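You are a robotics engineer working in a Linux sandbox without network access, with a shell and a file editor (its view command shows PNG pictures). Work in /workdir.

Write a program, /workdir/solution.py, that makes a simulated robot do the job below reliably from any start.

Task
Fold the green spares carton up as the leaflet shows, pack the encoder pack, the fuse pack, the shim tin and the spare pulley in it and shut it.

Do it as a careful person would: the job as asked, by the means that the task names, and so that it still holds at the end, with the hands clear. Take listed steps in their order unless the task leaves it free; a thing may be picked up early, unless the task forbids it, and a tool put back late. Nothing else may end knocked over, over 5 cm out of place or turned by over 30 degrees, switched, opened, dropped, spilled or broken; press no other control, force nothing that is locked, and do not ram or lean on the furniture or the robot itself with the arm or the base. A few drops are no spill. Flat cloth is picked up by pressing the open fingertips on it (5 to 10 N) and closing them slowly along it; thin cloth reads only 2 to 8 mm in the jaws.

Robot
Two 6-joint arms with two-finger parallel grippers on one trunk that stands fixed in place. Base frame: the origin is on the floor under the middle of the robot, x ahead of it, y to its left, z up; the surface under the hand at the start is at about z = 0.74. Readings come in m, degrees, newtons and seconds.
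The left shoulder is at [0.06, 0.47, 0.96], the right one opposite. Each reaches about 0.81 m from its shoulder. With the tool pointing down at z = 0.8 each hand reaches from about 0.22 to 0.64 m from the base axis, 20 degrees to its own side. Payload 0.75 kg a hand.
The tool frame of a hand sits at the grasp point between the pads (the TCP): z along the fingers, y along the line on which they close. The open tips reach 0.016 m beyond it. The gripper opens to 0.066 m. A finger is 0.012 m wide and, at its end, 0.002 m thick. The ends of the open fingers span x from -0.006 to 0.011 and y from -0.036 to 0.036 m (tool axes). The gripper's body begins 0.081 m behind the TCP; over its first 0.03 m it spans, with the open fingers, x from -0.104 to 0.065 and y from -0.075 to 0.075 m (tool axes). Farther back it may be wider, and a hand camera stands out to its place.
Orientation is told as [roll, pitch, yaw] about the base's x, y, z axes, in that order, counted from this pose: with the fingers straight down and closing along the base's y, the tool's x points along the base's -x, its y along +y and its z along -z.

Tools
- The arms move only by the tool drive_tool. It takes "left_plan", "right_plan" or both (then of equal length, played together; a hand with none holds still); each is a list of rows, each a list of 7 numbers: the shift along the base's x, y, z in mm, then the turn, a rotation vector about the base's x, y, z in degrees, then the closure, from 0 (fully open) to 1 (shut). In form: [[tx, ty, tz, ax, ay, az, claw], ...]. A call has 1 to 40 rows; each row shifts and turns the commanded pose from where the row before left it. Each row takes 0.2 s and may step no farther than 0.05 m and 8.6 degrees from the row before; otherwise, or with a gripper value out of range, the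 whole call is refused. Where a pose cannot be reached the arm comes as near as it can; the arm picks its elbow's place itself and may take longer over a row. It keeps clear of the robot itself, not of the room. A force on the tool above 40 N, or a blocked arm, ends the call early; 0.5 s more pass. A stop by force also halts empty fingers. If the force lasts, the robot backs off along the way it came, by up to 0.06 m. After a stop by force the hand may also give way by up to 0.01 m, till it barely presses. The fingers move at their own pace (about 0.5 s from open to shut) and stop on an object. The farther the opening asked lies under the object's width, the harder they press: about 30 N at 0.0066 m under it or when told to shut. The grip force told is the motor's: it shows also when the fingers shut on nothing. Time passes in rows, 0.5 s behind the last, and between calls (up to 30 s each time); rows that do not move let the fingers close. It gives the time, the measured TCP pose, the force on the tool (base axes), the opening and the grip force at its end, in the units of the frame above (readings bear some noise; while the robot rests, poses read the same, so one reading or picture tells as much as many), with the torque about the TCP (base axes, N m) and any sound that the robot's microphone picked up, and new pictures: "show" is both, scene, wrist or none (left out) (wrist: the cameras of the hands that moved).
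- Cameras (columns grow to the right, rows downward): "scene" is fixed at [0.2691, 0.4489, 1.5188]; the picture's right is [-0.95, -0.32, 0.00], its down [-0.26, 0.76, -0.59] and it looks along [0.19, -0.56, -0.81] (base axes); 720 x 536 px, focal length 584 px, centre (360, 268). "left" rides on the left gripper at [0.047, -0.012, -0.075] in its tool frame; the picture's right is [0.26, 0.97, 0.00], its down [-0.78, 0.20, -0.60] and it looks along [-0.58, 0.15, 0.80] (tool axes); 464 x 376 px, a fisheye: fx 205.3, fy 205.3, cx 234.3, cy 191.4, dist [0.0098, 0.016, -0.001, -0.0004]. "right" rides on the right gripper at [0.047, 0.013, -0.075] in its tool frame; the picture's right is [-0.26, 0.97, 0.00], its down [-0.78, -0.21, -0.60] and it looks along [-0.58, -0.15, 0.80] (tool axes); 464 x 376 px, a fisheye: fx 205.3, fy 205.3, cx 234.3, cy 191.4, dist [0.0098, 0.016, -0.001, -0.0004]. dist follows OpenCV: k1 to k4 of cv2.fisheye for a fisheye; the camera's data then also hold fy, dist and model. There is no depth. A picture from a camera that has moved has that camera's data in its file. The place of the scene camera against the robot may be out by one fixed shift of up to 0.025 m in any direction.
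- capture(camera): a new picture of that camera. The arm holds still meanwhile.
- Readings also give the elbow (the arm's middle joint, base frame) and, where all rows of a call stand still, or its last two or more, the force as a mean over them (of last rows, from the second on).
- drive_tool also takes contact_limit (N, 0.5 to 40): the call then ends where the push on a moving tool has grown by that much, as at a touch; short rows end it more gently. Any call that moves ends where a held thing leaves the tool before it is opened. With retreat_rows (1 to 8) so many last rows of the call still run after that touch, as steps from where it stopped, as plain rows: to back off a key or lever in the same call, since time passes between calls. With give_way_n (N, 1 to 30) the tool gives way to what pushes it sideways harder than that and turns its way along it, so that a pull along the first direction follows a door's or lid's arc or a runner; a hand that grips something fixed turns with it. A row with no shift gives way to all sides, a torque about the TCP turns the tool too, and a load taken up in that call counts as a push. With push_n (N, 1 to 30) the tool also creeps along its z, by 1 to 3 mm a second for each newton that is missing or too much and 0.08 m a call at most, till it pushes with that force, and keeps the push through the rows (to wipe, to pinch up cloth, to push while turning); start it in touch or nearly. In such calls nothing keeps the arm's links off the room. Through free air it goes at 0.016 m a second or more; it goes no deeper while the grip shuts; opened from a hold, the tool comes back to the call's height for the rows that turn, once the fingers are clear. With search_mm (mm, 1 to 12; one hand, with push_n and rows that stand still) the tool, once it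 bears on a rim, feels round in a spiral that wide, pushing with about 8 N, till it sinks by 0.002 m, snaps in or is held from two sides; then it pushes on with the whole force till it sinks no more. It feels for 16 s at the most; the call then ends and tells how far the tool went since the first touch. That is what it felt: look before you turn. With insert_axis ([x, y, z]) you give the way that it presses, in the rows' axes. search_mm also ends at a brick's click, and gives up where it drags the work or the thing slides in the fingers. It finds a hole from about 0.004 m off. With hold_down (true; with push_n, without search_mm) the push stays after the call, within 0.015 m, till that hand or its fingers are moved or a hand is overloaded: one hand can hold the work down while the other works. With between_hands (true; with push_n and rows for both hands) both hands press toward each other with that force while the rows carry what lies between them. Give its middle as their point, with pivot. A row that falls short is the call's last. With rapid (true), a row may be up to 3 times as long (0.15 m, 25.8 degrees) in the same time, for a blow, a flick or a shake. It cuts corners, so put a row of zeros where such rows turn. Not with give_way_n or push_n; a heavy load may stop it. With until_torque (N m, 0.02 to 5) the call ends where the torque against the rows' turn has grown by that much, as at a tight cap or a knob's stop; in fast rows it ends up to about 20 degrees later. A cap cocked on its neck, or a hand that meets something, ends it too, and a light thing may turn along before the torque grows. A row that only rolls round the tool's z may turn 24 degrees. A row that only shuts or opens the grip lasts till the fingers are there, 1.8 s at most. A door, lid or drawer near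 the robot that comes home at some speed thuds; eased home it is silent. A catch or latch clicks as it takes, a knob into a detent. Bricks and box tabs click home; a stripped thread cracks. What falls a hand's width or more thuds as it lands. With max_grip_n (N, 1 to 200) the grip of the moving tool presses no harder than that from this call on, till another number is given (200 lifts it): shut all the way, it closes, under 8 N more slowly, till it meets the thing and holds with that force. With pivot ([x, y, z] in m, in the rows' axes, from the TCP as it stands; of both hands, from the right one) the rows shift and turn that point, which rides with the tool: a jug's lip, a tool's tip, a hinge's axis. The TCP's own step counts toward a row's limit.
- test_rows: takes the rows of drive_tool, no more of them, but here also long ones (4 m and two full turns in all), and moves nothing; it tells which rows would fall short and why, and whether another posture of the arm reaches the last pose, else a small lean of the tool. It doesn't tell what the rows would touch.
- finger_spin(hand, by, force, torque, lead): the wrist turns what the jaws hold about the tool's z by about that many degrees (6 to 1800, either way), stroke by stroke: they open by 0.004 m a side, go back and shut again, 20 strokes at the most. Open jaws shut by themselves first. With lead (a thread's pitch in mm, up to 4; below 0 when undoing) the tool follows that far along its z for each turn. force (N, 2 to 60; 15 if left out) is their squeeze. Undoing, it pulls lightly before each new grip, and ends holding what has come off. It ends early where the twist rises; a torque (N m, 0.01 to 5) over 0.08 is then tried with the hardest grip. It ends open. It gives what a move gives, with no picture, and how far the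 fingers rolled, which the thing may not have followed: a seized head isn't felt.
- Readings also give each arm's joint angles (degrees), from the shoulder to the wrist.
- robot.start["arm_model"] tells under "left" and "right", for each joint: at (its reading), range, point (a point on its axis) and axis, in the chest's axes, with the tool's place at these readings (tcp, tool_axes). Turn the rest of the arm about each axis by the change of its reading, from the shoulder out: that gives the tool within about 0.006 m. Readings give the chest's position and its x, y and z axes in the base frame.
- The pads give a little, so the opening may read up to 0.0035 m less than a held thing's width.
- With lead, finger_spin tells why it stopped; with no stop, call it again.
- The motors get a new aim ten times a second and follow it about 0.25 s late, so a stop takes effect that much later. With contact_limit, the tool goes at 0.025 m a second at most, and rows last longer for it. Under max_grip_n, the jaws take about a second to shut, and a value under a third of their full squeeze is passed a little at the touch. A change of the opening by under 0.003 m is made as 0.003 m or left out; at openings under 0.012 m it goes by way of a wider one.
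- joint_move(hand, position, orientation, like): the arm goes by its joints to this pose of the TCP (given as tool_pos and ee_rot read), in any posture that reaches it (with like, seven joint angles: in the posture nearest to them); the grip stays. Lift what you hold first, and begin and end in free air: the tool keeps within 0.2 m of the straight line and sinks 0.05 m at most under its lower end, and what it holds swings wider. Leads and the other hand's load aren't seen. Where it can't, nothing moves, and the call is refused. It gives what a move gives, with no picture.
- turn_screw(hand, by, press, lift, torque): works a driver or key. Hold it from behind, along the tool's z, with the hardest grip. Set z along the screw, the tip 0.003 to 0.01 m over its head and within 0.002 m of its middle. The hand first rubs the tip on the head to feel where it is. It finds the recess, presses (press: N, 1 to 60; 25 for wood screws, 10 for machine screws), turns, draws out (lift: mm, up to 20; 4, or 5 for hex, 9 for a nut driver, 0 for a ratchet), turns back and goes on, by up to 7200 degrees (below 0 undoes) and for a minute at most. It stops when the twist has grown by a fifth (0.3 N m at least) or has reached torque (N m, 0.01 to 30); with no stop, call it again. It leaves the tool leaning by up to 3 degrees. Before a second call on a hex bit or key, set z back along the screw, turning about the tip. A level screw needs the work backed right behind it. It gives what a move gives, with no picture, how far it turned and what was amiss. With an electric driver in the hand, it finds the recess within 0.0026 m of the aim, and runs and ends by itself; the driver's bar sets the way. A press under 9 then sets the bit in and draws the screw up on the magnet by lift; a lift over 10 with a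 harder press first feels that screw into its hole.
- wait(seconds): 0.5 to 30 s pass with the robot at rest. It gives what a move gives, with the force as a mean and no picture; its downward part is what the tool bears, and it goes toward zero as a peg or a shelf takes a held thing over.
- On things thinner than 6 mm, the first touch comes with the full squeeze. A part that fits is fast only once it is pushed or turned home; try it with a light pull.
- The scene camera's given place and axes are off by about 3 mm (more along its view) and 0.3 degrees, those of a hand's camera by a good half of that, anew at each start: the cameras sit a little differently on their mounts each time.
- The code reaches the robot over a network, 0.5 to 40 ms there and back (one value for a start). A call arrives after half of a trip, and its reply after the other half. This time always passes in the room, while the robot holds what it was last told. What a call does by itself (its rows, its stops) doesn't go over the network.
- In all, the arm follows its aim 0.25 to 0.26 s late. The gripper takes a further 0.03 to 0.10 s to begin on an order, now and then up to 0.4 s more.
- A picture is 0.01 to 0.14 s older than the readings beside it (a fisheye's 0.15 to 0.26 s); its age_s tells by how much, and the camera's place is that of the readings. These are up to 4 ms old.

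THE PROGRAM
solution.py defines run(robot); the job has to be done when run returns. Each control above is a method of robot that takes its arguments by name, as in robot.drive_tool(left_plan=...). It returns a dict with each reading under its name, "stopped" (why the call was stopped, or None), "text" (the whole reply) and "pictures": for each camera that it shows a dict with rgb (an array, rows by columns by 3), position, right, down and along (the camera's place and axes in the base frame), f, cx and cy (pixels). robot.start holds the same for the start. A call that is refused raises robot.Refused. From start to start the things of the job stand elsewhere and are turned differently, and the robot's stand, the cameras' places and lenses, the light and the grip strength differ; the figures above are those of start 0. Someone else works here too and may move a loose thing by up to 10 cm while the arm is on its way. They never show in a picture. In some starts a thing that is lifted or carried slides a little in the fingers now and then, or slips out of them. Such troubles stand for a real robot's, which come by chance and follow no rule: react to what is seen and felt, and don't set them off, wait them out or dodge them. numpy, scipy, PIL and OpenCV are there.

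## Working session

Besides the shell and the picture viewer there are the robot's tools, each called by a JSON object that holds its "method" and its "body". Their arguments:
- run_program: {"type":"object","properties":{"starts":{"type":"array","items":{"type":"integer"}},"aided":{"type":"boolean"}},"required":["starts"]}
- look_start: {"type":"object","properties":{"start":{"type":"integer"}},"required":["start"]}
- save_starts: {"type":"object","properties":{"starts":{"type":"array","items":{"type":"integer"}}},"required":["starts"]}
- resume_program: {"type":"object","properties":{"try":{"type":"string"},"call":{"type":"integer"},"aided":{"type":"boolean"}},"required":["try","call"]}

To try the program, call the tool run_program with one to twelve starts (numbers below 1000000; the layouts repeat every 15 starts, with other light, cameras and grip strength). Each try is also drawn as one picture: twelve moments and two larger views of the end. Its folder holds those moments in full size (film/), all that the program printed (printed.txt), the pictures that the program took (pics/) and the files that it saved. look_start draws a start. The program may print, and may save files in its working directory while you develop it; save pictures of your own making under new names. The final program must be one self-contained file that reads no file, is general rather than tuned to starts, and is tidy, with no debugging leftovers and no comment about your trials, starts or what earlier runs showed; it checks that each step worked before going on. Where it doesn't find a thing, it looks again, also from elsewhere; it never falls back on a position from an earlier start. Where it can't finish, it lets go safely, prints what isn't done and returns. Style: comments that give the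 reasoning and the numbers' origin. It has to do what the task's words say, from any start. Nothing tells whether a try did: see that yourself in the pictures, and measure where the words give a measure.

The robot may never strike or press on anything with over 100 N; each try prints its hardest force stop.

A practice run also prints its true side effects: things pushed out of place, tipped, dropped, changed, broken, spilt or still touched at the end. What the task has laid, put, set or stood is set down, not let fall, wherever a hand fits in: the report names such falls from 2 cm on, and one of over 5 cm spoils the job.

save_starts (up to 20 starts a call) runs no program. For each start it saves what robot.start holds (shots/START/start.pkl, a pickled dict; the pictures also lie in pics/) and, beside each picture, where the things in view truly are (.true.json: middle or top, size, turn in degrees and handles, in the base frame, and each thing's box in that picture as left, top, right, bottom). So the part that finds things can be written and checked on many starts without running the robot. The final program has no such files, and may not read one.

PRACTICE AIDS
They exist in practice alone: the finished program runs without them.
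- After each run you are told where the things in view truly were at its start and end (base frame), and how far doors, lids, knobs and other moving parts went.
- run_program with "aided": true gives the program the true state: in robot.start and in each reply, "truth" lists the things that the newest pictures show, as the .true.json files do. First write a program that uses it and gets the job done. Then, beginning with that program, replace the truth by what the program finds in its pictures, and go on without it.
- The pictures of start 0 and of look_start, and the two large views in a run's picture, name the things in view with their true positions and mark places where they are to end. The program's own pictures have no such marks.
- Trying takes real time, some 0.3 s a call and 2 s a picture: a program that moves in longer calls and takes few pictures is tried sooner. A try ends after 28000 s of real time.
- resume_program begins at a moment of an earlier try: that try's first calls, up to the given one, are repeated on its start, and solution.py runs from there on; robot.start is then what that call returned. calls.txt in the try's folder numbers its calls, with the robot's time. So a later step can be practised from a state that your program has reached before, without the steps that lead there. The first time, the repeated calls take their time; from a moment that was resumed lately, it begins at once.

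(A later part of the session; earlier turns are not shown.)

```bash
cd /workdir; cat src/d_arm.py src/e_table.py
```

```text
# ---------------------------------------------------------------- the arms

DOWN = np.diag([-1., 1, -1])  # the tool's axes with the fingers down, closing along y
OPEN = 66.
BETWEEN, LOWER = V(3, 0, 16), V(3, OPEN / 2, 16)  # between the fingertips; the near one, open
# Links and ranges as in robot.start['arm_model'], whose third joint never moves.
UPPER_ARM, FOREARM, HAND = V(60, 0, 300), 300., 200.
LOWEST, HIGHEST = V(-172, -101, 16, -172, -102, -172), V(172, 68, 175, 172, 123, 172)
# Measured by pressing on the table (N m/rad) and by reversing each joint (degrees).
STIFFNESS = V(67, 270, 210, 40, 110, 10)
SLACK = V(0.12, 0.68, 0.44, 0.11, 0.19, 0.12)


def forward(shoulder, q):
    upper = rz(q[0]) @ ry(q[1])
    lower = upper @ ry(q[2])
    R = lower @ rz(q[3]) @ ry(q[4]) @ rz(q[5])
    return shoulder + upper @ UPPER_ARM + FOREARM * lower[:, 2] + HAND * R[:, 2], R


def inverse(shoulder, p, R, near):
    """Joint angles for a pose, the nearest to `near`. Out of reach, the elbow is straight."""
    wrist = p - HAND * R[:, 2] - shoulder
    upper, kink = norm(UPPER_ARM), np.arctan2(UPPER_ARM[0], UPPER_ARM[2])
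    bend = np.arccos(np.clip((wrist @ wrist - upper ** 2 - FOREARM ** 2) / (2 * upper * FOREARM), -1, 1))
    pitch = (np.arctan2(norm(wrist[:2]), wrist[2]) - kink
             - np.arctan2(FOREARM * np.sin(bend), upper + FOREARM * np.cos(bend)))
    arm = np.degrees([np.arctan2(wrist[1], wrist[0]), pitch, bend + kink])
    M = (rz(arm[0]) @ ry(arm[1] + arm[2])).T @ R
    q = np.r_[arm, np.degrees([np.arctan2(M[1, 2], M[0, 2]), np.arccos(np.clip(M[2, 2], -1, 1)),
                               np.arctan2(M[2, 1], -M[2, 0])])]
    flipped = q * [1, 1, 1, 1, -1, 1] + [0, 0, 0, 180, 0, 180]
    return near + min((wrap(q - near), wrap(flipped - near)), key=lambda d: abs(d).sum())


def in_range(q):
    return bool(np.all((q > LOWEST) & (q < HIGHEST)))


class To:
    """A point on a hand's way: where its tip is, how it is turned from fingers-down, how wide
    it is open (None: as before) and the force it exerts there."""

    def __init__(self, at=None, R=None, width=None, force=(0, 0, 0)):
        self.at, self.R, self.width, self.force = at, R, width, V(*force)


class Frame:
    """Upright axes on the table, mirrored left to right if side is -1."""

    def __init__(self, pose=(0, 0, 0), side=1):
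        self.origin, self.mirror = V(*pose[:2], TABLE), np.diag([1., side, 1])
        self.axes = rz(pose[2]) @ self.mirror


def jacobian(shoulder, q, tip):
    """What a degree of each joint does to a point of the tool (mm, base axes) and to the
    tool's attitude (degrees, its own axes)."""
    p, R = forward(shoulder, q)
    moved = [forward(shoulder, q + d) for d in np.eye(6) * 0.01]
    return np.stack([np.r_[P - p + (Q - R) @ tip, np.degrees((R.T @ Q)[[2, 0, 1], [1, 2, 0]])]
                     for P, Q in moved], 1) / 0.01


class Lag:
    """How far an arm stops short of its aim, learnt by a Kalman filter as it moves. Each joint
    lags by its slack (friction) in the sense it last moved in, by its sag under gravity and by
    some 0.2 degrees that hold only near a posture. The last six figures are the shift and turn
    from the aim as counted here to the robot's own, which is never told."""

    def __init__(self):
        self.sense = np.zeros(6)
        self.x = np.r_[SLACK, 0, -1.4, np.zeros(16)]
        self.P = np.diag(np.r_[0.2 * SLACK, 0.1, 0.7, 0.5, 0.1, 0.3, 0.1, [0.2] * 6, np.zeros(6)] ** 2)

    def lose_aim(self, shoulder, q):
        """At the start and after a stop, the robot's aim is what keeps the arm where it is."""
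        self.sense[:], self.x[18:] = 0, 0
        self.x[18:21] = self.aim(shoulder, q, 0)[0] - forward(shoulder, q)[0]
        self.P[18:], self.P[:, 18:] = 0, 0
        self.P[18:, 18:] = np.diag([4, 4, 6, 1, 1, 0.5]) ** 2

    def follow(self, change):
        self.sense = np.clip(self.sense + change / 0.1, -1, 1)
        keep = np.ones(24)
        keep[12:18] = np.exp(-norm(change) / 30)
        self.x *= keep
        self.P = self.P * np.outer(keep, keep) + np.diag(1 - keep ** 2) * 0.2 ** 2

    def terms(self, q):
        forearm = sind(q[1] + q[2])
        levers = 1, (sind(q[1] + 11) + forearm) / 1.4, forearm, 1, 1, 1
        return np.c_[np.diag(self.sense), np.diag(levers), np.eye(6)]

    def aim(self, shoulder, q, load):
        p, R = forward(shoulder, q + self.terms(q) @ self.x[:18] + load)
        return p - self.x[18:21], R @ turn(-self.x[21:])

    def learn(self, shoulder, q, aim):
        aimed = inverse(shoulder, aim[0] + self.x[18:21], aim[1] @ turn(self.x[21:]), q)
        k = abs(self.sense) == 1
        miss = (aimed - q - self.terms(q) @ self.x[:18])[k].clip(-3, 3)
        H = np.c_[self.terms(q), -np.linalg.inv(jacobian(shoulder, q, np.zeros(3)))][k]
        noise = V(0.1, 0.15, 0.15, 0.3, 0.15, 0.3)[k]
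        gain = self.P @ H.T @ np.linalg.inv(H @ self.P @ H.T + np.diag(noise ** 2))
        self.x += gain @ miss
        self.P -= gain @ H @ self.P


class Arm:
    """Turns a way for the fingertip into rows that allow for friction, load and sag."""

    def __init__(self, name, side, reading):
        self.name, self.side, self.shoulder = name, side, V(60, 470 * side, 960)
        self.frame, self.tip, self.lag, self.load = Frame(), BETWEEN, Lag(), None
        self.mount, self.fixes, self.fix, self.hold_fix = np.zeros(3), [], np.zeros(6), None
        self.q = V(-55 * side, 20, 75, 0, 85, -55 * side)
        self.read(reading)
        self.width = self.opening
        self.restart()

    def read(self, reading):
        angles = reading[self.name + '_ee_rot']
        self.pose = (np.array(reading[self.name + '_tool_pos']) * 1000,
                     Rotation.from_euler('xyz', angles, degrees=True).as_matrix() @ DOWN)
        self.opening = reading[self.name + '_width'] * 1000

    def restart(self):
        self.aim = self.goal = self.pose
        self.q, self.force = self.joints(self.pose), np.zeros(3)
        self.lag.lose_aim(self.shoulder, self.q)

    def settle(self):
        """Makes where the hand is its goal. No joint has to move then, so none lags."""
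        self.goal, self.q, self.lag.sense[:] = self.pose, self.joints(self.pose), 0

    def joints(self, pose):
        return inverse(self.shoulder, *pose, self.q)

    def as_read(self, at, R):
        """The reading at which the tip truly is at `at` and the tool truly turned by R."""
        f = self.frame
        R = f.axes @ R @ f.mirror @ DOWN
        return f.origin + f.axes @ at - R @ f.mirror @ self.tip - self.fix[:3], turn(-self.fix[3:]) @ R

    def as_true(self, p, R):
        f, R = self.frame, turn(self.fix[3:]) @ R
        return f.axes.T @ (p + self.fix[:3] + R @ f.mirror @ self.tip - f.origin), f.axes.T @ R @ DOWN @ f.mirror

    @property
    def at(self):
        return self.as_true(*self.pose)[0]

    def levers(self):
        """Metres that the tip moves, in the frame's axes, for a radian of each joint."""
        J = jacobian(self.shoulder, self.q, self.frame.mirror @ self.tip)
        return self.frame.axes.T @ np.degrees(J[:3]) / 1000

    def spring(self):
        """The tip's stiffness in N/mm."""
        J = self.levers()
        return np.linalg.inv(J / STIFFNESS @ J.T) / 1000

    def path(self, way, step, swing):
        (p, R), width, force = self.as_true(*self.goal), self.width, self.force
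        path, Q = [], self.frame.mirror @ self.frame.axes  # the wrist's roll counts from straight ahead
        for to in way:
            P = p if to.at is None else V(*to.at)
            a = lean_and_yaw(Q @ R)
            by = 0 * a if to.R is None else lean_and_yaw(Q @ to.R) - a
            width = width if to.width is None else to.width
            n = int(max(norm(P - p) / step, norm(by) / swing, norm(to.force - force) / 5) + 0.999) or 1
            path += [(p + (P - p) * s, Q.T @ turn((a + by * s)[:3]) @ rz((a + by * s)[3]), width,
                      force + (to.force - force) * s) for s in np.arange(1, n + 1) / n]
            p, R, _, force = path[-1]
        return path

    def check(self, path):
        q = self.q
        for at, R, _, _ in path:
            before, q = q, inverse(self.shoulder, *self.as_read(at, R), q)
            if np.any((q < np.minimum(LOWEST, before - 0.5)) | (q > np.maximum(HIGHEST, before + 0.5))):
                raise Trouble(f'the {self.name} arm cannot reach')

    def row(self, at, R, width, force):
        """The row that takes the hand on to one point of a path."""
        self.goal, self.width, self.force = self.as_read(at, R), width, force
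        q = self.joints(self.goal)
        self.lag.follow(q - self.q)
        self.q = q
        p, R = self.lag.aim(self.shoulder, q, np.degrees(force @ self.levers() / STIFFNESS))
        shift, by = p - self.aim[0], rotvec(R @ self.aim[1].T)
        share = 1 / max(1, norm(shift) / 49, norm(by) / 8.5)  # the limits of a row
        self.aim = self.aim[0] + share * shift, turn(share * by) @ self.aim[1]
        return [float(x) for x in (*(share * shift), *(share * by), np.clip(1 - width / OPEN, 0, 1))]

    def learn(self):
        """To be called at rest in free air."""
        self.q = self.joints(self.pose)
        self.lag.learn(self.shoulder, self.q, self.aim)


class Stopped(Trouble):
    """The robot has ended a move early."""


class Bot:
    """The robot and what is known of the table. `near` is the arm on the side that the frame
    calls left and does the work; `far` mostly holds the carton."""

    def __init__(self, robot):
        self.robot = robot
        self.arms = Arm('left', 1, robot.start), Arm('right', -1, robot.start)
        self.table, self.carton, self.holder, self.place = Table(), None, None, None
        self.use(1)

    def use(self, side, on_carton=False):
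        self.side, self.on_carton = side, on_carton
        self.near, self.far = self.arms[::side]
        for arm in self.arms:
            arm.frame = Frame(self.carton.pose if on_carton else (0, 0, 0), side)

    def mine(self, name):
        """The full name of the near arm's 'side', 'wing', ..."""
        return f'{self.near.name} {name}'

    def note(self, reading):
        for arm in self.arms:
            arm.read(reading)
        if reading['stopped']:
            for arm in self.arms:
                arm.restart()
            raise Stopped(reading['stopped'])
        return reading['text']

    def wait(self, seconds):
        return self.note(self.robot.wait(seconds=seconds))

    def move(self, near=(), far=(), step=25, swing=6, rest=0, **options):
        """Plays ways for one or both hands, then `rest` rows of standing still."""
        paths = {arm: arm.path(way, step, swing) for arm, way in ((self.near, near), (self.far, far)) if way}
        rows, text = max(map(len, paths.values())) + rest, ''
        for arm, path in paths.items():
            arm.check(path)
            path += [path[-1]] * (rows - len(path))
        for i in range(0, rows, 40):
            plans = {arm.name + '_plan': [arm.row(*point) for point in path[i:i + 40]]
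                     for arm, path in paths.items()}
            try:
                reading = self.robot.drive_tool(**plans, **options)
            except self.robot.Refused as refusal:
                reading = dict(self.robot.wait(seconds=0.5), stopped=str(refusal))
            text += self.note(reading)
        return text

    def glide(self, near=(), far=(), within=None, step=40):
        """A move through free air, corrected till the tips are `within` mm of their goals."""
        for _ in range(3):
            self.move(near, far, step=step, swing=7.5, rest=2)
            for arm, way in ((self.near, near), (self.far, far)):
                if way:
                    arm.learn()
            near, far = ([To()] if way and within and norm(arm.at - arm.as_true(*arm.goal)[0]) > within else ()
                         for arm, way in ((self.near, near), (self.far, far)))
            if not near and not far:
                return

    def way(self, arm, way):
        """`way` as the argument that move and glide take for that arm."""
        return {'near' if arm is self.near else 'far': way}

    def view(self, arm):
        """A picture from a hand at rest. Its fix is expected near the mean of the last ones:
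        it changes by some 3 mm and a degree with the posture."""
        picture = self.robot.capture(camera=arm.name)['pictures'][arm.name]
        tcp, R = arm.pose
        if arm.fixes:
            fix = np.mean(arm.fixes[-6:], 0) * [0.8, 0.8, 1, 1, 1, 0.9]  # or it drifts with the carton's pose
            return View(picture, tcp, R @ arm.mount, fix, (4, 4, 3, 2, 2, 1.5))
        return View(picture, tcp, R @ arm.mount, arm.fix, (7, 7, 5, 3, 3, 3))

    def look(self, arm, moved=True, unsure=()):
        """Finds the carton from where a hand is, and with it that hand's fix. `moved` tells that
        it may have been touched since it was last seen. Returns the view."""
        view = self.view(arm)
        if arm.load:
            view.hide(arm.pose[0] + np.array(list(product((-30, 34), (-22, 22), (0, 24)))) @ arm.pose[1].T + view.fix[:3])
        found = locate(self.carton, view, (6, 6, 3) if moved else (1, 1, 0.5), unsure)
        if found is None:
            shifted = self.carton.copy()
            search(shifted, [view], (108, 108, 30))
            found = locate(shifted, view, (20, 20, 6), unsure)
        if found is None:
            raise Trouble('the carton does not look as expected')
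        self.carton, arm.fix = found, view.fix
        arm.fixes.append(view.fix)
        if self.holder:
            self.holder.anchor = self.holder.arm.pose[0]
        self.use(self.side, self.on_carton)
        return view

    def approach(self, arm, way, moved=True, unsure=()):
        """Goes along a way that ends near the carton and looks; again if that was not there."""
        for _ in range(3):
            self.glide(**self.way(arm, way))
            goal = arm.as_true(*arm.goal)[0]
            view = self.look(arm, moved, unsure)
            if norm(arm.as_true(*arm.goal)[0] - goal) < 20:
                return view
            way, moved = way[-1:], True
        raise Trouble('the carton is not where it was seen')

    def servo(self, way, extra=(0, 0, 0), axes=(1, 1, 1), again=0, **options):
        """Takes the near hand through points in touch with the card. After each, `extra` force
        is added for what it still falls short along the given axes (the waist yields 5 mm to a
        newton), and the holder is braced against the push. Returns that force."""
        extra = V(*extra) * axes
        for to in way + way[-1:] * again:
            force, at, far = to.force + extra, to.at, ()
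            if self.holder:
                at, far = at + self.holder.drift(), [To(force=self.holder.force(force))]
            for last in (False, False, True):
                self.near.q = self.near.joints(self.near.pose)  # friction acts against the way still to go
< truncated lines 325-331 >
...p(extra + 0.6 * self.near.spring() @ ((at - self.near.at) * axes) * axes, -9, 9)
            if self.holder:
                self.holder.brace()
        return extra


class Holder:
    """A hand that holds the carton where it has got hold of it."""

    def __init__(self, arm, press, grip):
        """It presses down with one force and can bear the other sideways."""
        self.arm, self.press, self.grip = arm, -press * UP, grip
        self.anchor, self.extra = arm.pose[0], np.zeros(3)

    def force(self, push):
        """The table's friction takes about half of a push on the carton."""
        along = self.extra - 0.5 * push * [1, 1, 0]
        return self.press + along / max(1, norm(along) / self.grip)

    def drift(self):
        """How far the carton has been pushed along with the hand."""
        return self.arm.frame.axes.T @ (self.arm.pose[0] - self.anchor) * [1, 1, 0]

    def brace(self):
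        self.extra[:2] = np.clip(self.extra - 0.5 * self.arm.spring() @ self.drift(), -8, 8)[:2]


# ---------------------------------------------------------------- laying the table out

# Places for the left fingertips to look down from (x, y, lean away from the robot). From the
# first the two cameras see all but what the fingers hide; the others look behind them.
LOOKOUTS = [(350, 190, 0), (470, 110, 10), (330, 290, 0), (480, 250, 15), (280, 110, 0)]
LOOKOUT_HEIGHT = 240  # over the tallest thing on the table, the 210 mm roller


def survey(bot, wanted=(), unsure=()):
    """Looks down with both hands till the carton and the wanted items have been seen."""
    missing, carton = set(wanted), None
    for x, y, lean in LOOKOUTS:
        bot.use(1)
        for arm in bot.arms:
            arm.tip = BETWEEN
        bot.glide(*([To((*arm.at[:2], max(arm.at[2], LOOKOUT_HEIGHT - 60))),
                     To((x, y * arm.side, LOOKOUT_HEIGHT), ry(-lean), OPEN)] for arm in bot.arms))
        views = [bot.view(arm) for arm in bot.arms]
        for arm, view in zip(bot.arms, views):
            if not arm.mount.any():
                arm.mount = mount_error(view, arm.pose[1], arm.opening)
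                view.mount = arm.pose[1] @ arm.mount
        guess = (carton or bot.carton or Carton((400, 0, 0))).copy()
        if carton is None:
            search(guess, views, (120, 120, 42) if bot.carton and (x, y, lean) == LOOKOUTS[0] else (144, 204, 90))
        for arm, view in zip(bot.arms, views):
            found = locate(carton or guess, view, (3, 3, 1) if carton else (30, 30, 10), unsure)
            if found is None:
                view.fix = view.guess
            else:
                carton = bot.carton = found
                arm.fix = view.fix
            missing -= set(bot.table.take_in(view, arm.side))
        if carton and not missing:
            return
    raise Trouble('not found: ' + ', '.join(sorted(missing) + ['the carton'] * (carton is None)))


def choose_place(table):
    """Where the carton is folded. Both arms reach all of its front near (385, 0), and the hands
    need a lane 370 mm wide."""
    x = max(385, table.edge() + 145)
    lane = table.standing()[(MAP[:, 0, 0] > x - 110) & (MAP[:, 0, 0] < x + 215)].sum(0)
    y = min(range(-60, 61, 10), key=lambda y: lane[abs(MAP[0, :, 1] - y) < 185].sum() + 5 * abs(y))
    return V(x, y, 0)


# Outermost points of a hand's body in tool axes: the rail's ends and both cameras.
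BODY = np.array([(x, y, -78) for x in (-15, 25) for y in (-75, 75)]
                + [(x, y, z) for x, z in ((66, -72), (66, -105), (-105, -90), (-105, -140)) for y in (-28, 28)])


def within_reach(arm, at, R):
    """Whether a hand can stand there, 25 mm short of its full reach, with its body over the
    trays and clear of the robot's platform (x < 172, up to 90 mm over the table)."""
    p, tool = arm.as_read(V(*at), R)
    q = inverse(arm.shoulder, p, tool, V(-50 * arm.side, 20, 80, 0, 80, 0))
    body = p + BODY @ tool.T - TABLE * UP
    return (in_range(q) and 40 < q[2] < 165 and q[1] < 62 and 15 < q[4] and abs(q[5]) < 160
            and body[:, 2].min() > 35 and np.all((body[:, 0] > 185) | (body[:, 2] > 102)))


Grasp = namedtuple('Grasp', 'arm name yaw lean width')
GRASP_HEIGHT = 5  # of the fingertips over an item's foot
CARRIED = GRASP_HEIGHT + 40  # over the trays' rims
ITEM_GRIP = 8     # N: many times an item's weight, and light on the card packs
PACKING_LEAN = -12  # keeps the hand's cameras off the open lid


def choose_grasp(bot, name, to_pack):
    """The most upright grasp that has room for the fingers, across the narrow side if it can be.
    To go in the carton it has to be across that side and at the packing lean, or it is None."""
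    pose, (length, width, _) = bot.table.items[name], ITEMS[name]
    room, options = room_round(bot.table.taken(but=name)), []
    for arm in bot.arms:
        for by in range(0, 360, 90 if length > width else 15):
            yaw, span = wrap(pose[2] + by), length if by % 180 else width
            fingers = pose[:2] + np.outer((1, -1), rz(yaw)[:2, 1]) * (span / 2 + 15)
            tight = max(0, 20 - room[cell(fingers)].min())
            cost = abs(yaw + 20 * arm.side) / 60 + 4 * (span > width) + tight + 6 * (arm.side * pose[1] < 0)
            leans = [PACKING_LEAN] * (span == width and tight < 10) if to_pack else range(-36, 37, 12)
            options += [(cost + abs(lean) / 8, Grasp(arm, name, yaw, lean, span)) for lean in leans if abs(yaw) < 150]
    for _, grasp in sorted(options, key=lambda option: option[0]):
        if all(within_reach(grasp.arm, (*pose[:2], z), rz(grasp.yaw) @ ry(grasp.lean)) for z in (GRASP_HEIGHT, 80)):
            return grasp
    if not to_pack:
        raise Trouble(f'the {name} is out of reach')
    return None


def over(xy, z, yaw, lean, width=None):
    """Fingers that lean reach a little past the item's middle, so that their pads lie on it."""
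    return To(V(*xy[:2], z) - rz(yaw)[:, 0] * 7 * sind(lean), rz(yaw) @ ry(lean), width)


def transfer(bot, arm, to, height=110):
    """Brings an empty hand to a place by way of a height that clears the open carton's walls."""
    there = V(*to.at)
    bot.glide(**bot.way(arm, [To((*arm.at[:2], max(arm.at[2], height))),
                              To((*there[:2], max(there[2], height)), to.R, to.width), to]))


def pick_up(bot, name, to_pack=False):
    """Takes an item in the fingers, looking at it from close by first. Returns the grasp."""
    bot.use(1)
    for _ in range(4):
        pose, grasp = bot.table.items[name], choose_grasp(bot, name, to_pack) or choose_grasp(bot, name, False)
        arm, _, yaw, lean, width = grasp
        arm.tip = BETWEEN
        transfer(bot, arm, over(pose, 60, yaw, lean, OPEN))
        view = bot.view(arm)
        seen = find_item(view, colours(view), name, pose, 140)
        if seen is None:
            survey(bot, [name])
            continue
        turned = wrap(seen[2] - pose[2], 180) if 'pack' in name else 0
        bot.table.items[name] = seen
        if norm(seen[:2] - pose[:2]) < 22 and abs(turned) < 15:
            break
    else:
        raise Trouble(f'the {name} is not where it was seen')
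    arm.fix, yaw = view.fix, yaw + turned
    bot.glide(**bot.way(arm, [over(seen, 27, yaw, lean, min(OPEN, width + 22))]), within=2)
    bot.move(**bot.way(arm, [over(seen, GRASP_HEIGHT, yaw, lean)]), step=8, rest=1)
    if arm.at[2] > GRASP_HEIGHT + 7:
        raise Trouble(f'the fingers do not get down beside the {name}')
    bot.move(**bot.way(arm, [To(width=0)]), rest=4, max_grip_n=ITEM_GRIP)
    arm.load = grasp._replace(yaw=yaw)
    check_held(arm.load)
    return arm.load


def is_held(grasp):
    return grasp.width - 6 < grasp.arm.opening < grasp.width + 4  # the pads give by up to 3.5 mm


def check_held(grasp):
    if not is_held(grasp):
        raise Trouble(f'the {grasp.name} is not in the fingers')


def set_down(bot, grasp, xy, yaw, floor, gap):
    """Lowers the held item on to a surface and lets go by `gap` only when it stands there."""
    arm = grasp.arm
    bot.glide(**bot.way(arm, [over(xy, floor + GRASP_HEIGHT + 24, yaw, grasp.lean)]), within=2, step=15)
    check_held(grasp)
    down = over(xy, floor + GRASP_HEIGHT - 1, yaw, grasp.lean)
    down.force = -2 * UP
    bot.move(**bot.way(arm, [down]), step=6, rest=2)
    bot.move(**bot.way(arm, [To(width=min(OPEN, arm.opening + gap))]), rest=2, max_grip_n=200)
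    arm.load = None
    bot.move(**bot.way(arm, [To(arm.at + 25 * arm.as_true(*arm.goal)[1][:, 2])]), step=10)


def kept_clear(bot):
    """The lane that the hands work in and all that the blank sweeps on its way there."""
    taken = (abs(MAP[..., 1] - bot.place[1]) < 200).astype('u1')
    for share in np.linspace(0, 1, 8):
        pose = bot.carton.pose + share * (bot.place - bot.carton.pose)
        for panel in PANELS.values():
            paint(taken, pose[:2] + np.array(panel.outline) @ rz(pose[2])[:2, :2].T)
    return taken


def in_the_way(bot, name):
    return room_round(kept_clear(bot))[cell(bot.table.items[name])] < 35


def lay_aside(bot, grasp):
    """Puts the held item on the nearest free spot from which it can be packed, square to the robot."""
    arm, name, pose = grasp.arm, grasp.name, bot.table.items[grasp.name]
    lane, room = room_round(kept_clear(bot)), room_round(bot.table.taken(but=name) | (1 - bot.table.seen))
    x, y = MAP[::6, ::6, 0], MAP[::6, ::6, 1]
    cost = norm(MAP[::6, ::6] - pose[:2]) + 20 * np.maximum(0, 65 - room[::6, ::6])
    cost[(lane[::6, ::6] < 48) | (x < bot.table.edge() + 50) | (y * arm.side < 0) | (abs(y) > 360)] = np.inf
    square_on = 0 if grasp.width == ITEMS[name][1] else 90
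    yaw = grasp.yaw - wrap(grasp.yaw - square_on, 180) if 'pack' in name else grasp.yaw
    spots = MAP[::6, ::6].reshape(-1, 2)[np.argsort(cost, None)[:np.isfinite(cost).sum()]]
    spot, yaw = next(((s, w) for s in spots for w in (yaw, grasp.yaw)
                      if within_reach(arm, (*s, GRASP_HEIGHT), rz(w) @ ry(grasp.lean))
                      and all(within_reach(arm, (*s, z), ry(PACKING_LEAN)) for z in (GRASP_HEIGHT, 80))),
                     (pose[:2], grasp.yaw))
    bot.glide(**bot.way(arm, [over(pose, CARRIED, grasp.yaw, grasp.lean), over(spot, CARRIED, yaw, grasp.lean)]), step=22)
    set_down(bot, grasp, spot, yaw, 0, 18)
    bot.table.items[name] = V(*spot, pose[2] + yaw - grasp.yaw)
    if in_the_way(bot, name):
        raise Trouble(f'there is no free spot for the {name}')


def make_room(bot):
    """Lays aside the items that lie where the carton is to be folded. Someone may move one
    meanwhile, so it ends with a look that finds none there."""
    for _ in range(4):
        survey(bot, ITEMS)
        if bot.place is None:
            bot.place = choose_place(bot.table)
        names = [name for name in ITEMS if in_the_way(bot, name)]
        if not names:
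            return
        for name in names:
            lay_aside(bot, pick_up(bot, name))
    raise Trouble('the items do not stay aside')


# ---------------------------------------------------------------- holding the carton

SLANT = rx(-45)             # near hand: the lower finger can slide under a flap
PRESS = rx(30) @ rz(-90)    # far hand: both fingertips down, the body out of the way


def press_down(bot, at, force, width=None, R=None):
    """Sets the far fingertips on card that lies on the table, wherever they meet it."""
    arm = bot.far
    bot.glide(far=[To(V(*at) + 9 * UP, R, width)], within=2.5)
    bot.move(far=[To(at, force=-6 * UP)], step=5, rest=1)
    for _ in range(3):
        here = arm.at
        arm.settle()
        bot.move(far=[To(force=-force * UP)], rest=1)
        if here[2] - arm.at[2] < 2:
            break
    if abs(arm.at[2] - at[2]) > 9:
        raise Trouble('the holding fingers do not rest on the card')
    bot.holder = Holder(arm, force, force / 2)


def hold(bot, u, v, force=14, look=True, yaw=0, width=OPEN):
    """The far hand presses the carton on the table. While the carton lies tilted on a finger
    it cannot be measured, and the hand's last fix for this attitude is used."""
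    arm = bot.far
    arm.tip = BETWEEN
    way = [To((u, v - 10, 90), rz(yaw) @ PRESS, OPEN), To((u, v, 35 if width == OPEN else 55))]
    if look:
        bot.approach(arm, way)
        arm.hold_fix = arm.fix
    else:
        arm.fix = arm.hold_fix
        bot.glide(far=way)
    bot.move(far=[To(width=width)])
    press_down(bot, (u, v, CARD), force)


def let_go(bot, height=90):
    """The holder takes its force off before it rises, so that it doesn't drag the carton."""
    if bot.holder:
        bot.holder, here = None, bot.far.at
        bot.far.settle()
        bot.move(far=[To(here)] + [To(width=30), To(), To()] * (bot.far.width == 0) + [To(here + 9 * UP)], step=3)
        bot.glide(far=[To(V(*here[:2], height) - V(0, 10, 0))])


def park(bot, arm):
    """The way up and out to an arm's own side of the place, clear of the open lid."""
    f, arm.tip = arm.frame, BETWEEN
    there = f.axes.T @ (V(bot.place[0], bot.place[1] + arm.side * 200, TABLE + 150) - f.origin)
    return [To((*arm.at[:2], max(arm.at[2], 110))), To(there, f.axes.T @ rx(-30 * arm.side) @ f.mirror, OPEN)]


def work_from(bot, side):
    """Makes the hand on that side the near one, with both hands out of each other's way."""
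    let_go(bot)
    bot.use(side, on_carton=True)
    bot.glide(park(bot, bot.near), park(bot, bot.far))


def slide(bot, pose):
    """Slides the flat blank to a pose; fingertips grip the card better than the table does. It
    takes both hands, for it pivots under one."""
    for side in (1, -1):
        bot.use(side, on_carton=True)
        hold(bot, 0, -85, 9, yaw=10 - side * bot.carton.pose[2] / 2)  # the wrist is near the end of its roll
    arms, old, new = (bot.near, bot.far), bot.near.frame, Frame(pose, bot.side)
    R = old.axes.T @ new.axes
    ends = [To(old.axes.T @ (new.origin - old.origin) + R @ arm.at, R @ arm.as_true(*arm.goal)[1]) for arm in arms]
    for arm, end in zip(arms, ends):
        end.force = 3 * (end.at - arm.at) / max(norm(end.at - arm.at), 10) - 9 * UP
    for _ in range(3):
        bot.move(*([end] for end in ends), step=10, swing=3, rest=1)
        short = [(end.at - arm.at) * [1, 1, 0] for arm, end in zip(arms, ends)]
        if norm(short).max() < 4:
            break
        for arm, end, gap in zip(arms, ends, short):
            end.force[:2] = np.clip(end.force + 0.7 * arm.spring() @ gap, -8, 8)[:2]
    bot.carton.pose, bot.holder = pose.copy(), None
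    bot.use(bot.side, on_carton=True)
    bot.move(*([To(arm.at), To(arm.at + 12 * UP)] for arm in arms), step=4)
    bot.glide(*([To(arm.at + 60 * UP)] for arm in arms))
    bot.look(bot.far)


def lay_out(bot):
    for _ in range(4):
        if norm(bot.carton.pose[:2] - bot.place[:2]) < 12 and abs(bot.carton.pose[2]) < 3:
            return
        work_from(bot, 1)
        slide(bot, bot.place)
    raise Trouble('the blank does not slide into place')
```

```bash
cd /workdir; cat src/f_front.py src/g_back.py
```

```text
# ---------------------------------------------------------------- folding: sides and front

# Card springs back: a crease keeps some 0.6 of the angle it was held at, and takes about ten
# seconds to get there. So each is folded past its right angle, as far as it goes, and held.
DWELL = 9


def check_fold(bot, name, expected, least):
    bot.carton.angles[name] = expected
    bot.look(bot.near, unsure={name: (0, expected + 20)})
    if bot.carton.angles[name] < least:
        raise Trouble(f'the {name} stands at {bot.carton.angles[name]:.0f} degrees only')


# A finger's edges, from the middle of its tip's inner edge, for a hand that points down.
FINGER = np.array([(x, y, z) for z in np.arange(0, 70, 2.) for x in (-5 - 0.206 * z, 0, 5 + 0.305 * z)
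                   for y in (0.07 * z, 2 + min(0.412 * z, 30))])


def touch(name, angles, u, v, R, fingers=(1,)):
    """Where a fingertip is when the finger (1 the near one, -1 the other) just touches a panel's
    outer face, the tip being over the point (u, v) of the flat blank; and the way to push."""
    Q, t = placed(angles)[name]
    points = np.vstack([FINGER * [1, side, 1] for side in fingers]) @ R.T @ Q + [u, v, 0]
    flat = [i for i in family(name) if NAMES[i] == name or NAMES[i] not in angles]
    on = np.isin(panel_at(points[:, :2]), flat)
    return Q @ V(u, v, -points[on, 2].max()) + t, Q[:, 2]


def round_u(angle, radius, hinge=91.5):
    """A point on the left side's swing, the way out from its hinge and the way on."""
    out = V(0, cosd(angle), sind(angle))
    return V(0, hinge, CARD / 2) + radius * out, out, np.cross((1, 0, 0), out)


def prise_up(bot):
    """No finger gets under flat card, and friction on a flap's edge is too weak to crease it.
    So the far flap is pinned and the whole blank lifted by its near edge: the long lever creases
    the far flap, and the near finger ends under the near one."""
    arm = bot.near
    hold(bot, 0, -104)
    arm.tip = LOWER
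    bot.approach(arm, [To((0, 150, 80), SLANT, OPEN), To((0, 146, 22))])
    slant_fix = arm.fix
    bot.approach(arm, [To((0, 146, 22), rx(-5))], moved=False)  # upright, the tip keeps the edge
    edge = V(0, 135.3, 0)
    bot.glide([To(edge + (0, 8, 7))], within=2)
    bot.move([To(edge + (0, 8, -1), force=-UP), To(edge + (0, 3, -1), force=-UP)], step=4)
    away = arm.frame.axes.T @ (arm.pose[0] - arm.shoulder) * [1, 1, 0]
    away *= 1.2 / norm(away)  # pushing along the arm, where it is stiff

    def poke(angle):
        at, out, on = round_u(angle, 226.8, -91.5)
        return To(at, force=away - 8 * out + on)

    def lift(angle):
        at, _, on = round_u(angle, 214, -91.5)
        return To(at, force=on)

    bot.move([To(edge, force=away + (0, -8, -3))], step=4, rest=1)
    bot.move([poke(a) for a in (0, 0.5, 1, 2, 3, 5, 8, 12, 16, 20, 24, 28)], step=8)
    if (arm.at - poke(28).at) @ round_u(28, 0)[1] < -7:  # with nothing to push on, it overshoots
        raise Trouble('the fingertip has lost the edge of the blank')
    bot.wait(4)
    bot.move([poke(a) for a in (24, 20, 16, 12)] + [To(poke(12).at), To(round_u(12, 245, -91.5)[0])], step=12)
    arm.fix = slant_fix
    bot.glide([To((0, 155, 25), SLANT), To((0, 146, 12))], step=15)
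    bot.move([To((0, 140, 5)), To((0, 123, 4))] + [lift(a) for a in (10, 20, 30, 36, 42)], step=12)
    bot.wait(5)
    bot.move([lift(a) for a in (30, 20, 10)] + [To((0, 123, 2))], step=15)
    let_go(bot, 50)
    bot.carton.angles[f'{bot.far.name} side'] = 16
    hold(bot, 0, -15, look=False)


def fold_side(bot):
    arm, name = bot.near, bot.mine('side')
    if bot.carton.angles[name] < 10:
        prise_up(bot)
    else:
        hold(bot, 0, -15)
        arm.tip = LOWER
        bot.approach(arm, [To((0, 150, 80), SLANT, OPEN), To((0, 146, 22))], unsure={name: (0, 105)})
        bot.glide([To((0, 142, 7))], within=2)
        bot.move([To((0, 139, 2)), To((0, 125, 3))], step=6)

    def push(angle, force=0):
        at, _, on = round_u(angle, 33)
        return To(at, force=force * on)

    bot.move([push(a, 4) for a in np.linspace(15, 110, 7)], step=10, rest=2)
    bot.carton.angles[name] = 110
    bot.look(arm, unsure={name: (80, 130)})
    bot.servo([push(125, 4), push(137, 5), push(145, 7), push(152, 8)], again=1)
    bot.wait(DWELL + 2)
    bot.move([push(a) for a in range(140, 60, -15)] + [To((0, 120, 30))], step=10)
    bot.glide([To((0, 140, 70))])
    ears = [bot.mine('front ear'), bot.mine('back ear')]
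    bot.carton.angles.update({name: 88, ears[0]: -15, ears[1]: -15})
    bot.look(arm, unsure={name: (0, 105), ears[0]: (-50, 5), ears[1]: (-50, 5)})
    if bot.carton.angles[name] < 85:
        raise Trouble(f'the {name} has not stayed up')
    # A side that leans in would dig its ear into the base: the inner finger draws it out a little.
    bot.glide([To((0, 130, 60), rx(-12))])
    bot.move([To((0, 130, 16)), To((0, 168, 16), force=(0, 1, 0)), To((0, 150, 16)), To((0, 150, 60))], step=10)
    bot.carton.angles[name] -= 12


def sweep_ear(bot, name, push, top):
    """`push` gives the hand's place for an angle of the ear, a force and a standoff."""
    def start(up):
        return push(bot.carton.angles[name], back=14, up=up)

    known = bot.carton.angles[name]
    way = [To(start(up).at, start(up).R, max(start(up).width, 40)) for up in (75, 46)]  # shut, it sees little
    bot.approach(bot.near, way, unsure={name: (known - 12, known + 12)})
    bot.glide([start(40)], within=2.5)
    bot.move([start(0)], step=12)
    bot.move([push(a, 1.5) for a in np.arange(bot.carton.angles[name], top - 10, 15)], step=10, swing=8)
    bot.servo([push(top, 1.5)], again=1)
    bot.wait(DWELL)
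    bot.move([push(a) for a in np.arange(top - 15, 80, -15)] + [push(75, back=7)], step=12, swing=8)
    bot.glide([push(75, back=7, up=58)], step=20)


def fold_front_ear(bot):
    """The ear is taken in the fork of the fingers and pushed low down, by a finger that leans
    back and rolls with it. Pushed at its top, it would bend the side with it."""
    hold(bot, 22, -40)
    bot.near.tip = BETWEEN

    def push(angle, force=0, back=0, up=0):
        along, width = V(-cosd(angle), -sind(angle), 0), np.interp(angle, (10, 45), (48, 28))
        R = turn(along * np.clip(angle / 7, 0, 16)) @ rz(0.75 * angle)
        angles = {'left side': bot.carton.angles[bot.mine('side')], 'left front ear': angle}
        at, on = touch('left front ear', angles, -99, 103, R)
        return To(at - back * on + up * UP - R[:, 1] * width / 2, R, width, force * on)

    sweep_ear(bot, bot.mine('front ear'), push, 133)
    check_fold(bot, bot.mine('front ear'), 80, 68)


def raise_front_wall(bot):
    """The far hand lifts the carton by its side, for the near finger to get under the front."""
    near, far, R = bot.near, bot.far, rx(-48)
    near.tip, far.tip = LOWER, BETWEEN
    side = bot.carton.angles[f'{far.name} side']

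    def pinch(lift, radius=24, width=0):
        tilt = ry(lift / 4.2)  # the carton rocks on its lid's end
        at = V(200, 0, 0) + tilt @ V(-235, -91.5 - radius * cosd(side), 1.5 + radius * sind(side))
        return To(at, tilt @ rx(90 - side + min(lift / 3, 6)), width)

    under = V(-140, 72, 4)
    bot.approach(far, [pinch(0, 95, 33), pinch(0, 62, 33)])
    bot.approach(near, [To(under + (0, 30, 90), R, OPEN), To(under + (0, 28, 22))], moved=False)
    bot.glide([To(under + (0, 26, 8))], [pinch(0, 52, 33)], within=2)
    bot.move(far=[pinch(0, width=33), pinch(0)], step=15, rest=3, max_grip_n=20)
    bot.move(far=[pinch(28)], step=10, rest=1)
    bot.move([To(under + (0, 25, 2)), To(under)], step=10)
    bot.move(far=[pinch(2), pinch(2, width=33)], step=12, rest=2, max_grip_n=200)
    bot.move(far=[pinch(0, 80, 33)], step=15)
    hold(bot, 60, -25, 15, look=False)
    bot.look(near, unsure={'front wall': (0, bot.carton.angles['front wall'] + 24)})

    def push(angle, force=3.5):
        out, on = V(-cosd(angle), 0, sind(angle)), V(sind(angle), 0, cosd(angle))
        return To(V(-61.5 - 12, 72, 1.5 - 12) + 72 * out - 1.5 * on, force=force * on)  # the tip reaches past the edge

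    bot.move([push(a) for a in (20, 30, 45, 60)], step=10)
    bot.servo([push(a) for a in (75, 86, 88)])  # past 90 it would shut the sides out
    bot.wait(DWELL)
    bot.move([push(a, 0) for a in (80, 65, 50, 42)], step=12)
    bot.glide([To(push(42).at + (0, 40, 25))], step=20)
    check_fold(bot, 'front wall', 52, 40)


def square_sides(bot):
    """A crease rests anywhere in a band of 13 degrees, and the work on ears and front leaves
    the sides at its outer end. The inner wall cannot be rolled over them then. So both hands
    nudge them upright, which also keeps the carton in its place."""
    flip = V(1, -1, 1)

    def both(*way):
        return way, [To(to.at * flip, to.R * np.outer(flip, flip), OPEN, to.force * flip) for to in way]

    def push(angle, force=0, back=0, up=0):
        at, _, on = round_u(angle, 33)
        return To(at - (back + CARD / 2) * on + up * UP, SLANT, OPEN, force * on)

    bot.near.tip, bot.far.tip = LOWER, LOWER * flip
    for arm, way in zip((bot.near, bot.far), both(push(75, back=25, up=60), push(75, back=25, up=10))):
        bot.approach(arm, way, moved=arm is bot.near)
    bot.glide(*both(push(75, back=6)), within=2.5)
    bot.move(*both(push(75), push(88, 1.5), push(98, 3)), step=4, rest=4)
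    bot.move(*both(push(88), push(75, back=8)), step=5)
    bot.glide(*both(push(75, back=20, up=50)))


def roll_inner_wall(bot):
    """One finger rolls the inner wall over; the other comes down outside the front wall."""
    arm, v, R = bot.near, 56, rz(90)
    bot.carton.angles.update({'left side': 89, 'right side': 89})
    hold(bot, 60, -25, 15)
    start = bot.carton.angles['front wall']
    arm.tip = BETWEEN

    def roll(angle, force, drag=0, back=0):
        """`angle` is the sum of the three creases."""
        angles = {'front wall': min(angle, 90), 'wall top': np.clip(angle - 90, 0, 92), 'inner wall': max(angle - 182, 0)}
        at, on = touch('inner wall', angles, -141 - max(0, 90 - angle) / 5, v, R, (-1,))
        width = 24 if angle < 85 else 56  # narrow near the robot's platform
        return To(at - back * on - (width / 2, 0, 0), R, width, force * on + drag * np.cross((0, -1, 0), on))

    def sink(z, width, force):
        return To((-63 + width / 2, v, z), R, width, (2, 0, -force))

    first = roll(start, 0, back=7)
    bot.approach(arm, [To(first.at + (0, 20, 55), R, first.width), To(first.at + (0, 0, 30))])
    bot.glide([first], within=2)
    bot.move([roll(a, 2.5 * (a - start) / (90 - start)) for a in np.linspace(start, 80, 4)], step=12)
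    extra = bot.servo([roll(88, 3), roll(100, 5), roll(120, 6), roll(140, 6), roll(160, 6), roll(178, 7, 1), roll(195, 8, 2), roll(208, 8, 3)])
    extra = bot.servo([sink(*a) for a in ((28, 44, 6), (20, 38, 6), (14, 38, 6), (9, 38, 4), (6, 36, 3))],
                      extra, (0, 0, 1))
    # Shut at the foot of the wall, the jaws bring the tabs over their slots.
    bot.move([To((arm.at[0] - 14, v, 5), R, 0, extra)], rest=4, max_grip_n=200)
    bot.carton.pose[:2] += arm.frame.axes[:2, 0] * (arm.at[0] + 63 - arm.opening / 2)
    bot.use(bot.side, on_carton=True)


def press_tabs_home(bot):
    """With the wall still pinched, the far hand presses on its top; the tabs click into their
    slots as the pinch opens."""
    near, far = bot.near, bot.far
    let_go(bot)
    bot.carton.angles.update({'left side': 90, 'right side': 90, 'left front ear': 90, 'right front ear': 90,
                              'front wall': 90, 'wall top': 75, 'inner wall': 105})
    bot.approach(far, [To((-56, -60, 80), rx(20), OPEN)])
    bot.glide(far=[To((-56, -60, 55), width=0)], within=2)
    heard = bot.move(far=[To((-56, -60, 46), force=-f * UP) for f in (4, 4, 12, 20, 26)], step=4, rest=2)
    heard += bot.move([To(width=20)], rest=3)
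    here = far.at
    bot.move(far=[To(here), To(here + 10 * UP)], step=5)
    bot.glide([To(near.at + 70 * UP)], [To((-56, -90, 100), width=OPEN)], step=20)
    bot.carton.angles.update({'wall top': 90, 'inner wall': 90})
    if 'click' not in heard:
        raise Trouble('the tabs have not clicked')
    bot.look(near)



def lock_front(bot):
    square_sides(bot)
    roll_inner_wall(bot)
    press_tabs_home(bot)

# ---------------------------------------------------------------- folding: back and lid

# The lid is too far off to be worked on from the back. So the carton is drawn in for its wings,
# and turned across, its lid to the left arm, for all that hinges the other way. These are its
# poses, counted from the place where it is folded.
DRAWN_IN, ACROSS, TO_SHUT = V(-45, 0, 0), V(0, -110, 90), V(0, -25, 90)
HANGING = rz(-90)  # the hands as they hang, seen from the carton that stands across
FLAPS = dict.fromkeys(('left wing', 'right wing', 'tuck'), 90)
AT_WING = rz(20) @ SLANT  # turned in, the hand stays clear of the trays


def fold_back_ear(bot):
    """It has to stay nearly square, or the rising back wall jams under it."""
    R = rx(-15)
    hold(bot, -2, -35, width=24)
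    bot.near.tip = BETWEEN

    def push(angle, force=0, back=0, up=0):
        at, on = touch('left back ear', {'left side': 90, 'left back ear': angle}, 94, 116, R, (1, -1))
        return To(at - back * on + up * UP, R, 0, force * on)

    sweep_ear(bot, bot.mine('back ear'), push, 159)
    check_fold(bot, bot.mine('back ear'), 92, 86)


def grip_front(bot, v=0, lean=12):
    """The far hand pinches the locked front wall, above anything that lies in the carton."""
    arm, R = bot.far, rx(lean) @ HANGING
    arm.tip = BETWEEN
    tip = V(-58, v, 28 if bot.table.packed or v else 18)
    bot.approach(arm, [To(tip + R[:, 2] * 85, R, 36), To(tip + R[:, 2] * 50)])
    bot.glide(far=[To(tip + R[:, 2] * (54 - tip[2]) / R[2, 2])], within=2)
    bot.move(far=[To(tip), To(width=0)], step=12, rest=4, max_grip_n=200)
    if not 4 < arm.opening < 14:
        raise Trouble('the front wall is not in the fingers')
    bot.holder = Holder(arm, 4, 12)


def carry(bot, where):
    """Drags the carton to a pose by its front wall, and keeps hold of it."""
    arm, pose = bot.far, bot.place + where
    grip_front(bot)
    old, new = arm.frame, Frame(pose, bot.side)
    Q, here, R = old.axes.T @ new.axes, arm.at, arm.as_true(*arm.goal)[1]
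    there = old.axes.T @ (new.origin - old.origin) + Q @ here
    bot.carton.pose = pose
    bot.move(far=[To(here + 4 * UP), To(there + 4 * UP, Q @ R), To(there, force=-4 * UP)], step=12, swing=4, rest=2)
    pose[:2] += (old.axes @ (arm.at - there))[:2]
    bot.holder = Holder(arm, 4, 12)
    bot.use(bot.side, on_carton=True)


def bring(bot, where):
    """Carries the carton to a pose unless it is seen to stand there."""
    for _ in range(3):
        off = bot.carton.pose - bot.place - where
        if norm(off[:2]) < 18 and abs(off[2]) < 8:
            return
        carry(bot, where)
        let_go(bot)
        bot.look(bot.far)
    raise Trouble('the carton does not go where it is carried')


def lift_lid(bot, push, top):
    """Bends the back wall's crease, which has the longer lever, and lets it down again."""
    start = bot.carton.angles['back wall']
    bot.move([push(a, 1) for a in np.arange(start + 5, top - 5, 8)], step=12)
    bot.servo([push(top, 1)], again=1)
    bot.wait(DWELL)
    bot.move([push(a, 0) for a in np.linspace(top - 6, top / 2, 8)], step=12)


def float_lid(bot):
    """Leaves the lid off the table, so that a finger gets under its flaps."""
    near, far, under = bot.near, bot.far, V(175, 108, 3)
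    carry(bot, DRAWN_IN)
    near.tip, R = LOWER, far.as_true(*far.goal)[1]
    bot.move(far=[To(width=20)], rest=1)  # in the fingers it stands askew
    bot.approach(near, [To(under + (-12, 45, 85), AT_WING, OPEN), To(under + (-10, 40, 20))])
    here = far.at
    bot.glide([To(under + (-10, 32, 6))], within=2)
    bot.move(far=[To(here, width=0), To(), To(), To(here + 20 * UP, ry(-5) @ R)], step=10, rest=1)
    bot.move([To(under + (-8, 24, 1)), To(under)], step=10)
    bot.move(far=[To(here, R, force=-6 * UP)], step=10, rest=1)
    bot.holder = Holder(far, 6, 12)

    def push(angle, force):
        at, on = touch('left wing', {'back wall': angle}, *under[:2], AT_WING)
        return To(V(*at[:2], max(at[2], 3)), force=3 * force * on)

    lift_lid(bot, push, 54)
    bot.move([push(14, 0), To(under), To(under + (-10, 35, 6))], step=12)
    let_go(bot)
    bot.glide([To(under + (-10, 40, 20))])
    check_fold(bot, 'back wall', 10, 3)
    bot.glide(far=park(bot, far))


def pin_lid(bot, u, v, R, force):
    """The far hand takes the floating lid down along its arc and holds it on the table."""
    arm, width = bot.far, 50
    arm.tip, lead = BETWEEN, abs(R[0, 1]) * width / 2  # the finger that meets the lid first

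    def on_lid(angle, up=0):
        Q, t = placed({'back wall': angle})['lid']
        return To(Q @ V(u + lead, v, CARD) + t + (-lead, 0, up), R, width)

    start = bot.carton.angles['back wall']
    bot.approach(arm, [on_lid(start, 80), on_lid(start, 25)], moved=False)
    bot.move(far=[on_lid(a) for a in np.linspace(start, 7, 3)], step=10)
    press_down(bot, (u, v, CARD), force)


def fold_flap(bot, flap, spot, R, force, top):
    """The near finger lies under a flap of the pinned lid, and folds it over by `top` degrees."""
    def push(angle, share=1):
        at, on = touch(flap, {flap: angle}, *spot, R)
        return To(V(*at[:2], max(at[2], 2)), force=share * force * on)

    bot.move([push(a) for a in (15, 30, 45, 60)], step=10)
    bot.servo([push(a) for a in (*range(80, top - 5, 20), top)], again=1)
    bot.wait(DWELL)
    bot.move([push(a, 0) for a in np.linspace(top - 12, top / 2, 6)], step=10)
    out = R[:, 2] * [0.4, 0.4, 1]
    bot.glide([To(push(top / 2).at + 110 * out)], step=20)
    bot.holder, here = None, bot.far.at
    bot.move(far=[To(here), To(here + (-1, 0, 15)), To(here + (-6, 0, 45))], step=6)
    bot.glide(far=park(bot, bot.far))


def fold_wing(bot):
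    """It is left leaning in by some 6 degrees, and will go inside the wall by itself."""
    arm = bot.near
    if bot.carton.angles['back wall'] < 3:
        float_lid(bot)
    arm.tip = LOWER
    bot.approach(arm, [To((150, 155, 85), AT_WING, OPEN), To((152, 150, 22))])
    bot.glide([To((154, 140, 6))], within=2)
    bot.move([To((157, 130, 3)), To((162, 112, 3))], step=8)
    pin_lid(bot, 140, -15, PRESS, 14)
    fold_flap(bot, 'left wing', (162, 114), AT_WING, 5, 162)
    bot.glide([To((135, 75, 90), rz(10) @ rx(-18))])
    check_fold(bot, bot.mine('wing'), 97, 90)


def fold_tuck(bot):
    """It is left some 20 degrees short of square: its spring against the front wall is what
    keeps the lid shut."""
    bring(bot, ACROSS)
    arm, R, v = bot.near, HANGING @ rx(-42), 0
    arm.tip = BETWEEN + (0, 20, 0)  # half open, to keep the upper finger off the other hand
    bot.approach(arm, [To((280, v, 90), R, 40), To((275, v, 25))])
    bot.glide([To((268, v, 7))], within=2)
    bot.move([To((258, v, 3)), To((242, v, 3))], step=8)
    pin_lid(bot, 170, 0, HANGING @ PRESS, 20)
    fold_flap(bot, 'tuck', (245, v), R, 8, 112)
    bot.glide([To((255, 0, 90), HANGING @ rx(-15), OPEN)])
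    check_fold(bot, 'tuck', 68, 55)


def raise_back_wall(bot):
    arm, R = bot.near, HANGING @ SLANT
    grip_front(bot)
    arm.tip = LOWER

    def push(angle, force):
        at, on = touch('lid', dict(FLAPS, **{'back wall': angle}), 203, 0, R)
        return To(V(*at[:2], max(at[2], 3)), R, OPEN, 2.5 * force * on)

    def beside(up):
        return To(push(bot.carton.angles['back wall'] - 7, 0).at + (38, 0, up), R, OPEN)

    bot.approach(arm, [beside(85), beside(25)], unsure={'back wall': (0, 60)})
    bot.move([beside(3), push(bot.carton.angles['back wall'] - 7, 0)], step=10)
    lift_lid(bot, push, 97)
    bot.glide([To(arm.at + (55, 0, 48))], step=20)  # along the fingers, or the upper one catches the tuck
    check_fold(bot, 'back wall', 48, 35)
```

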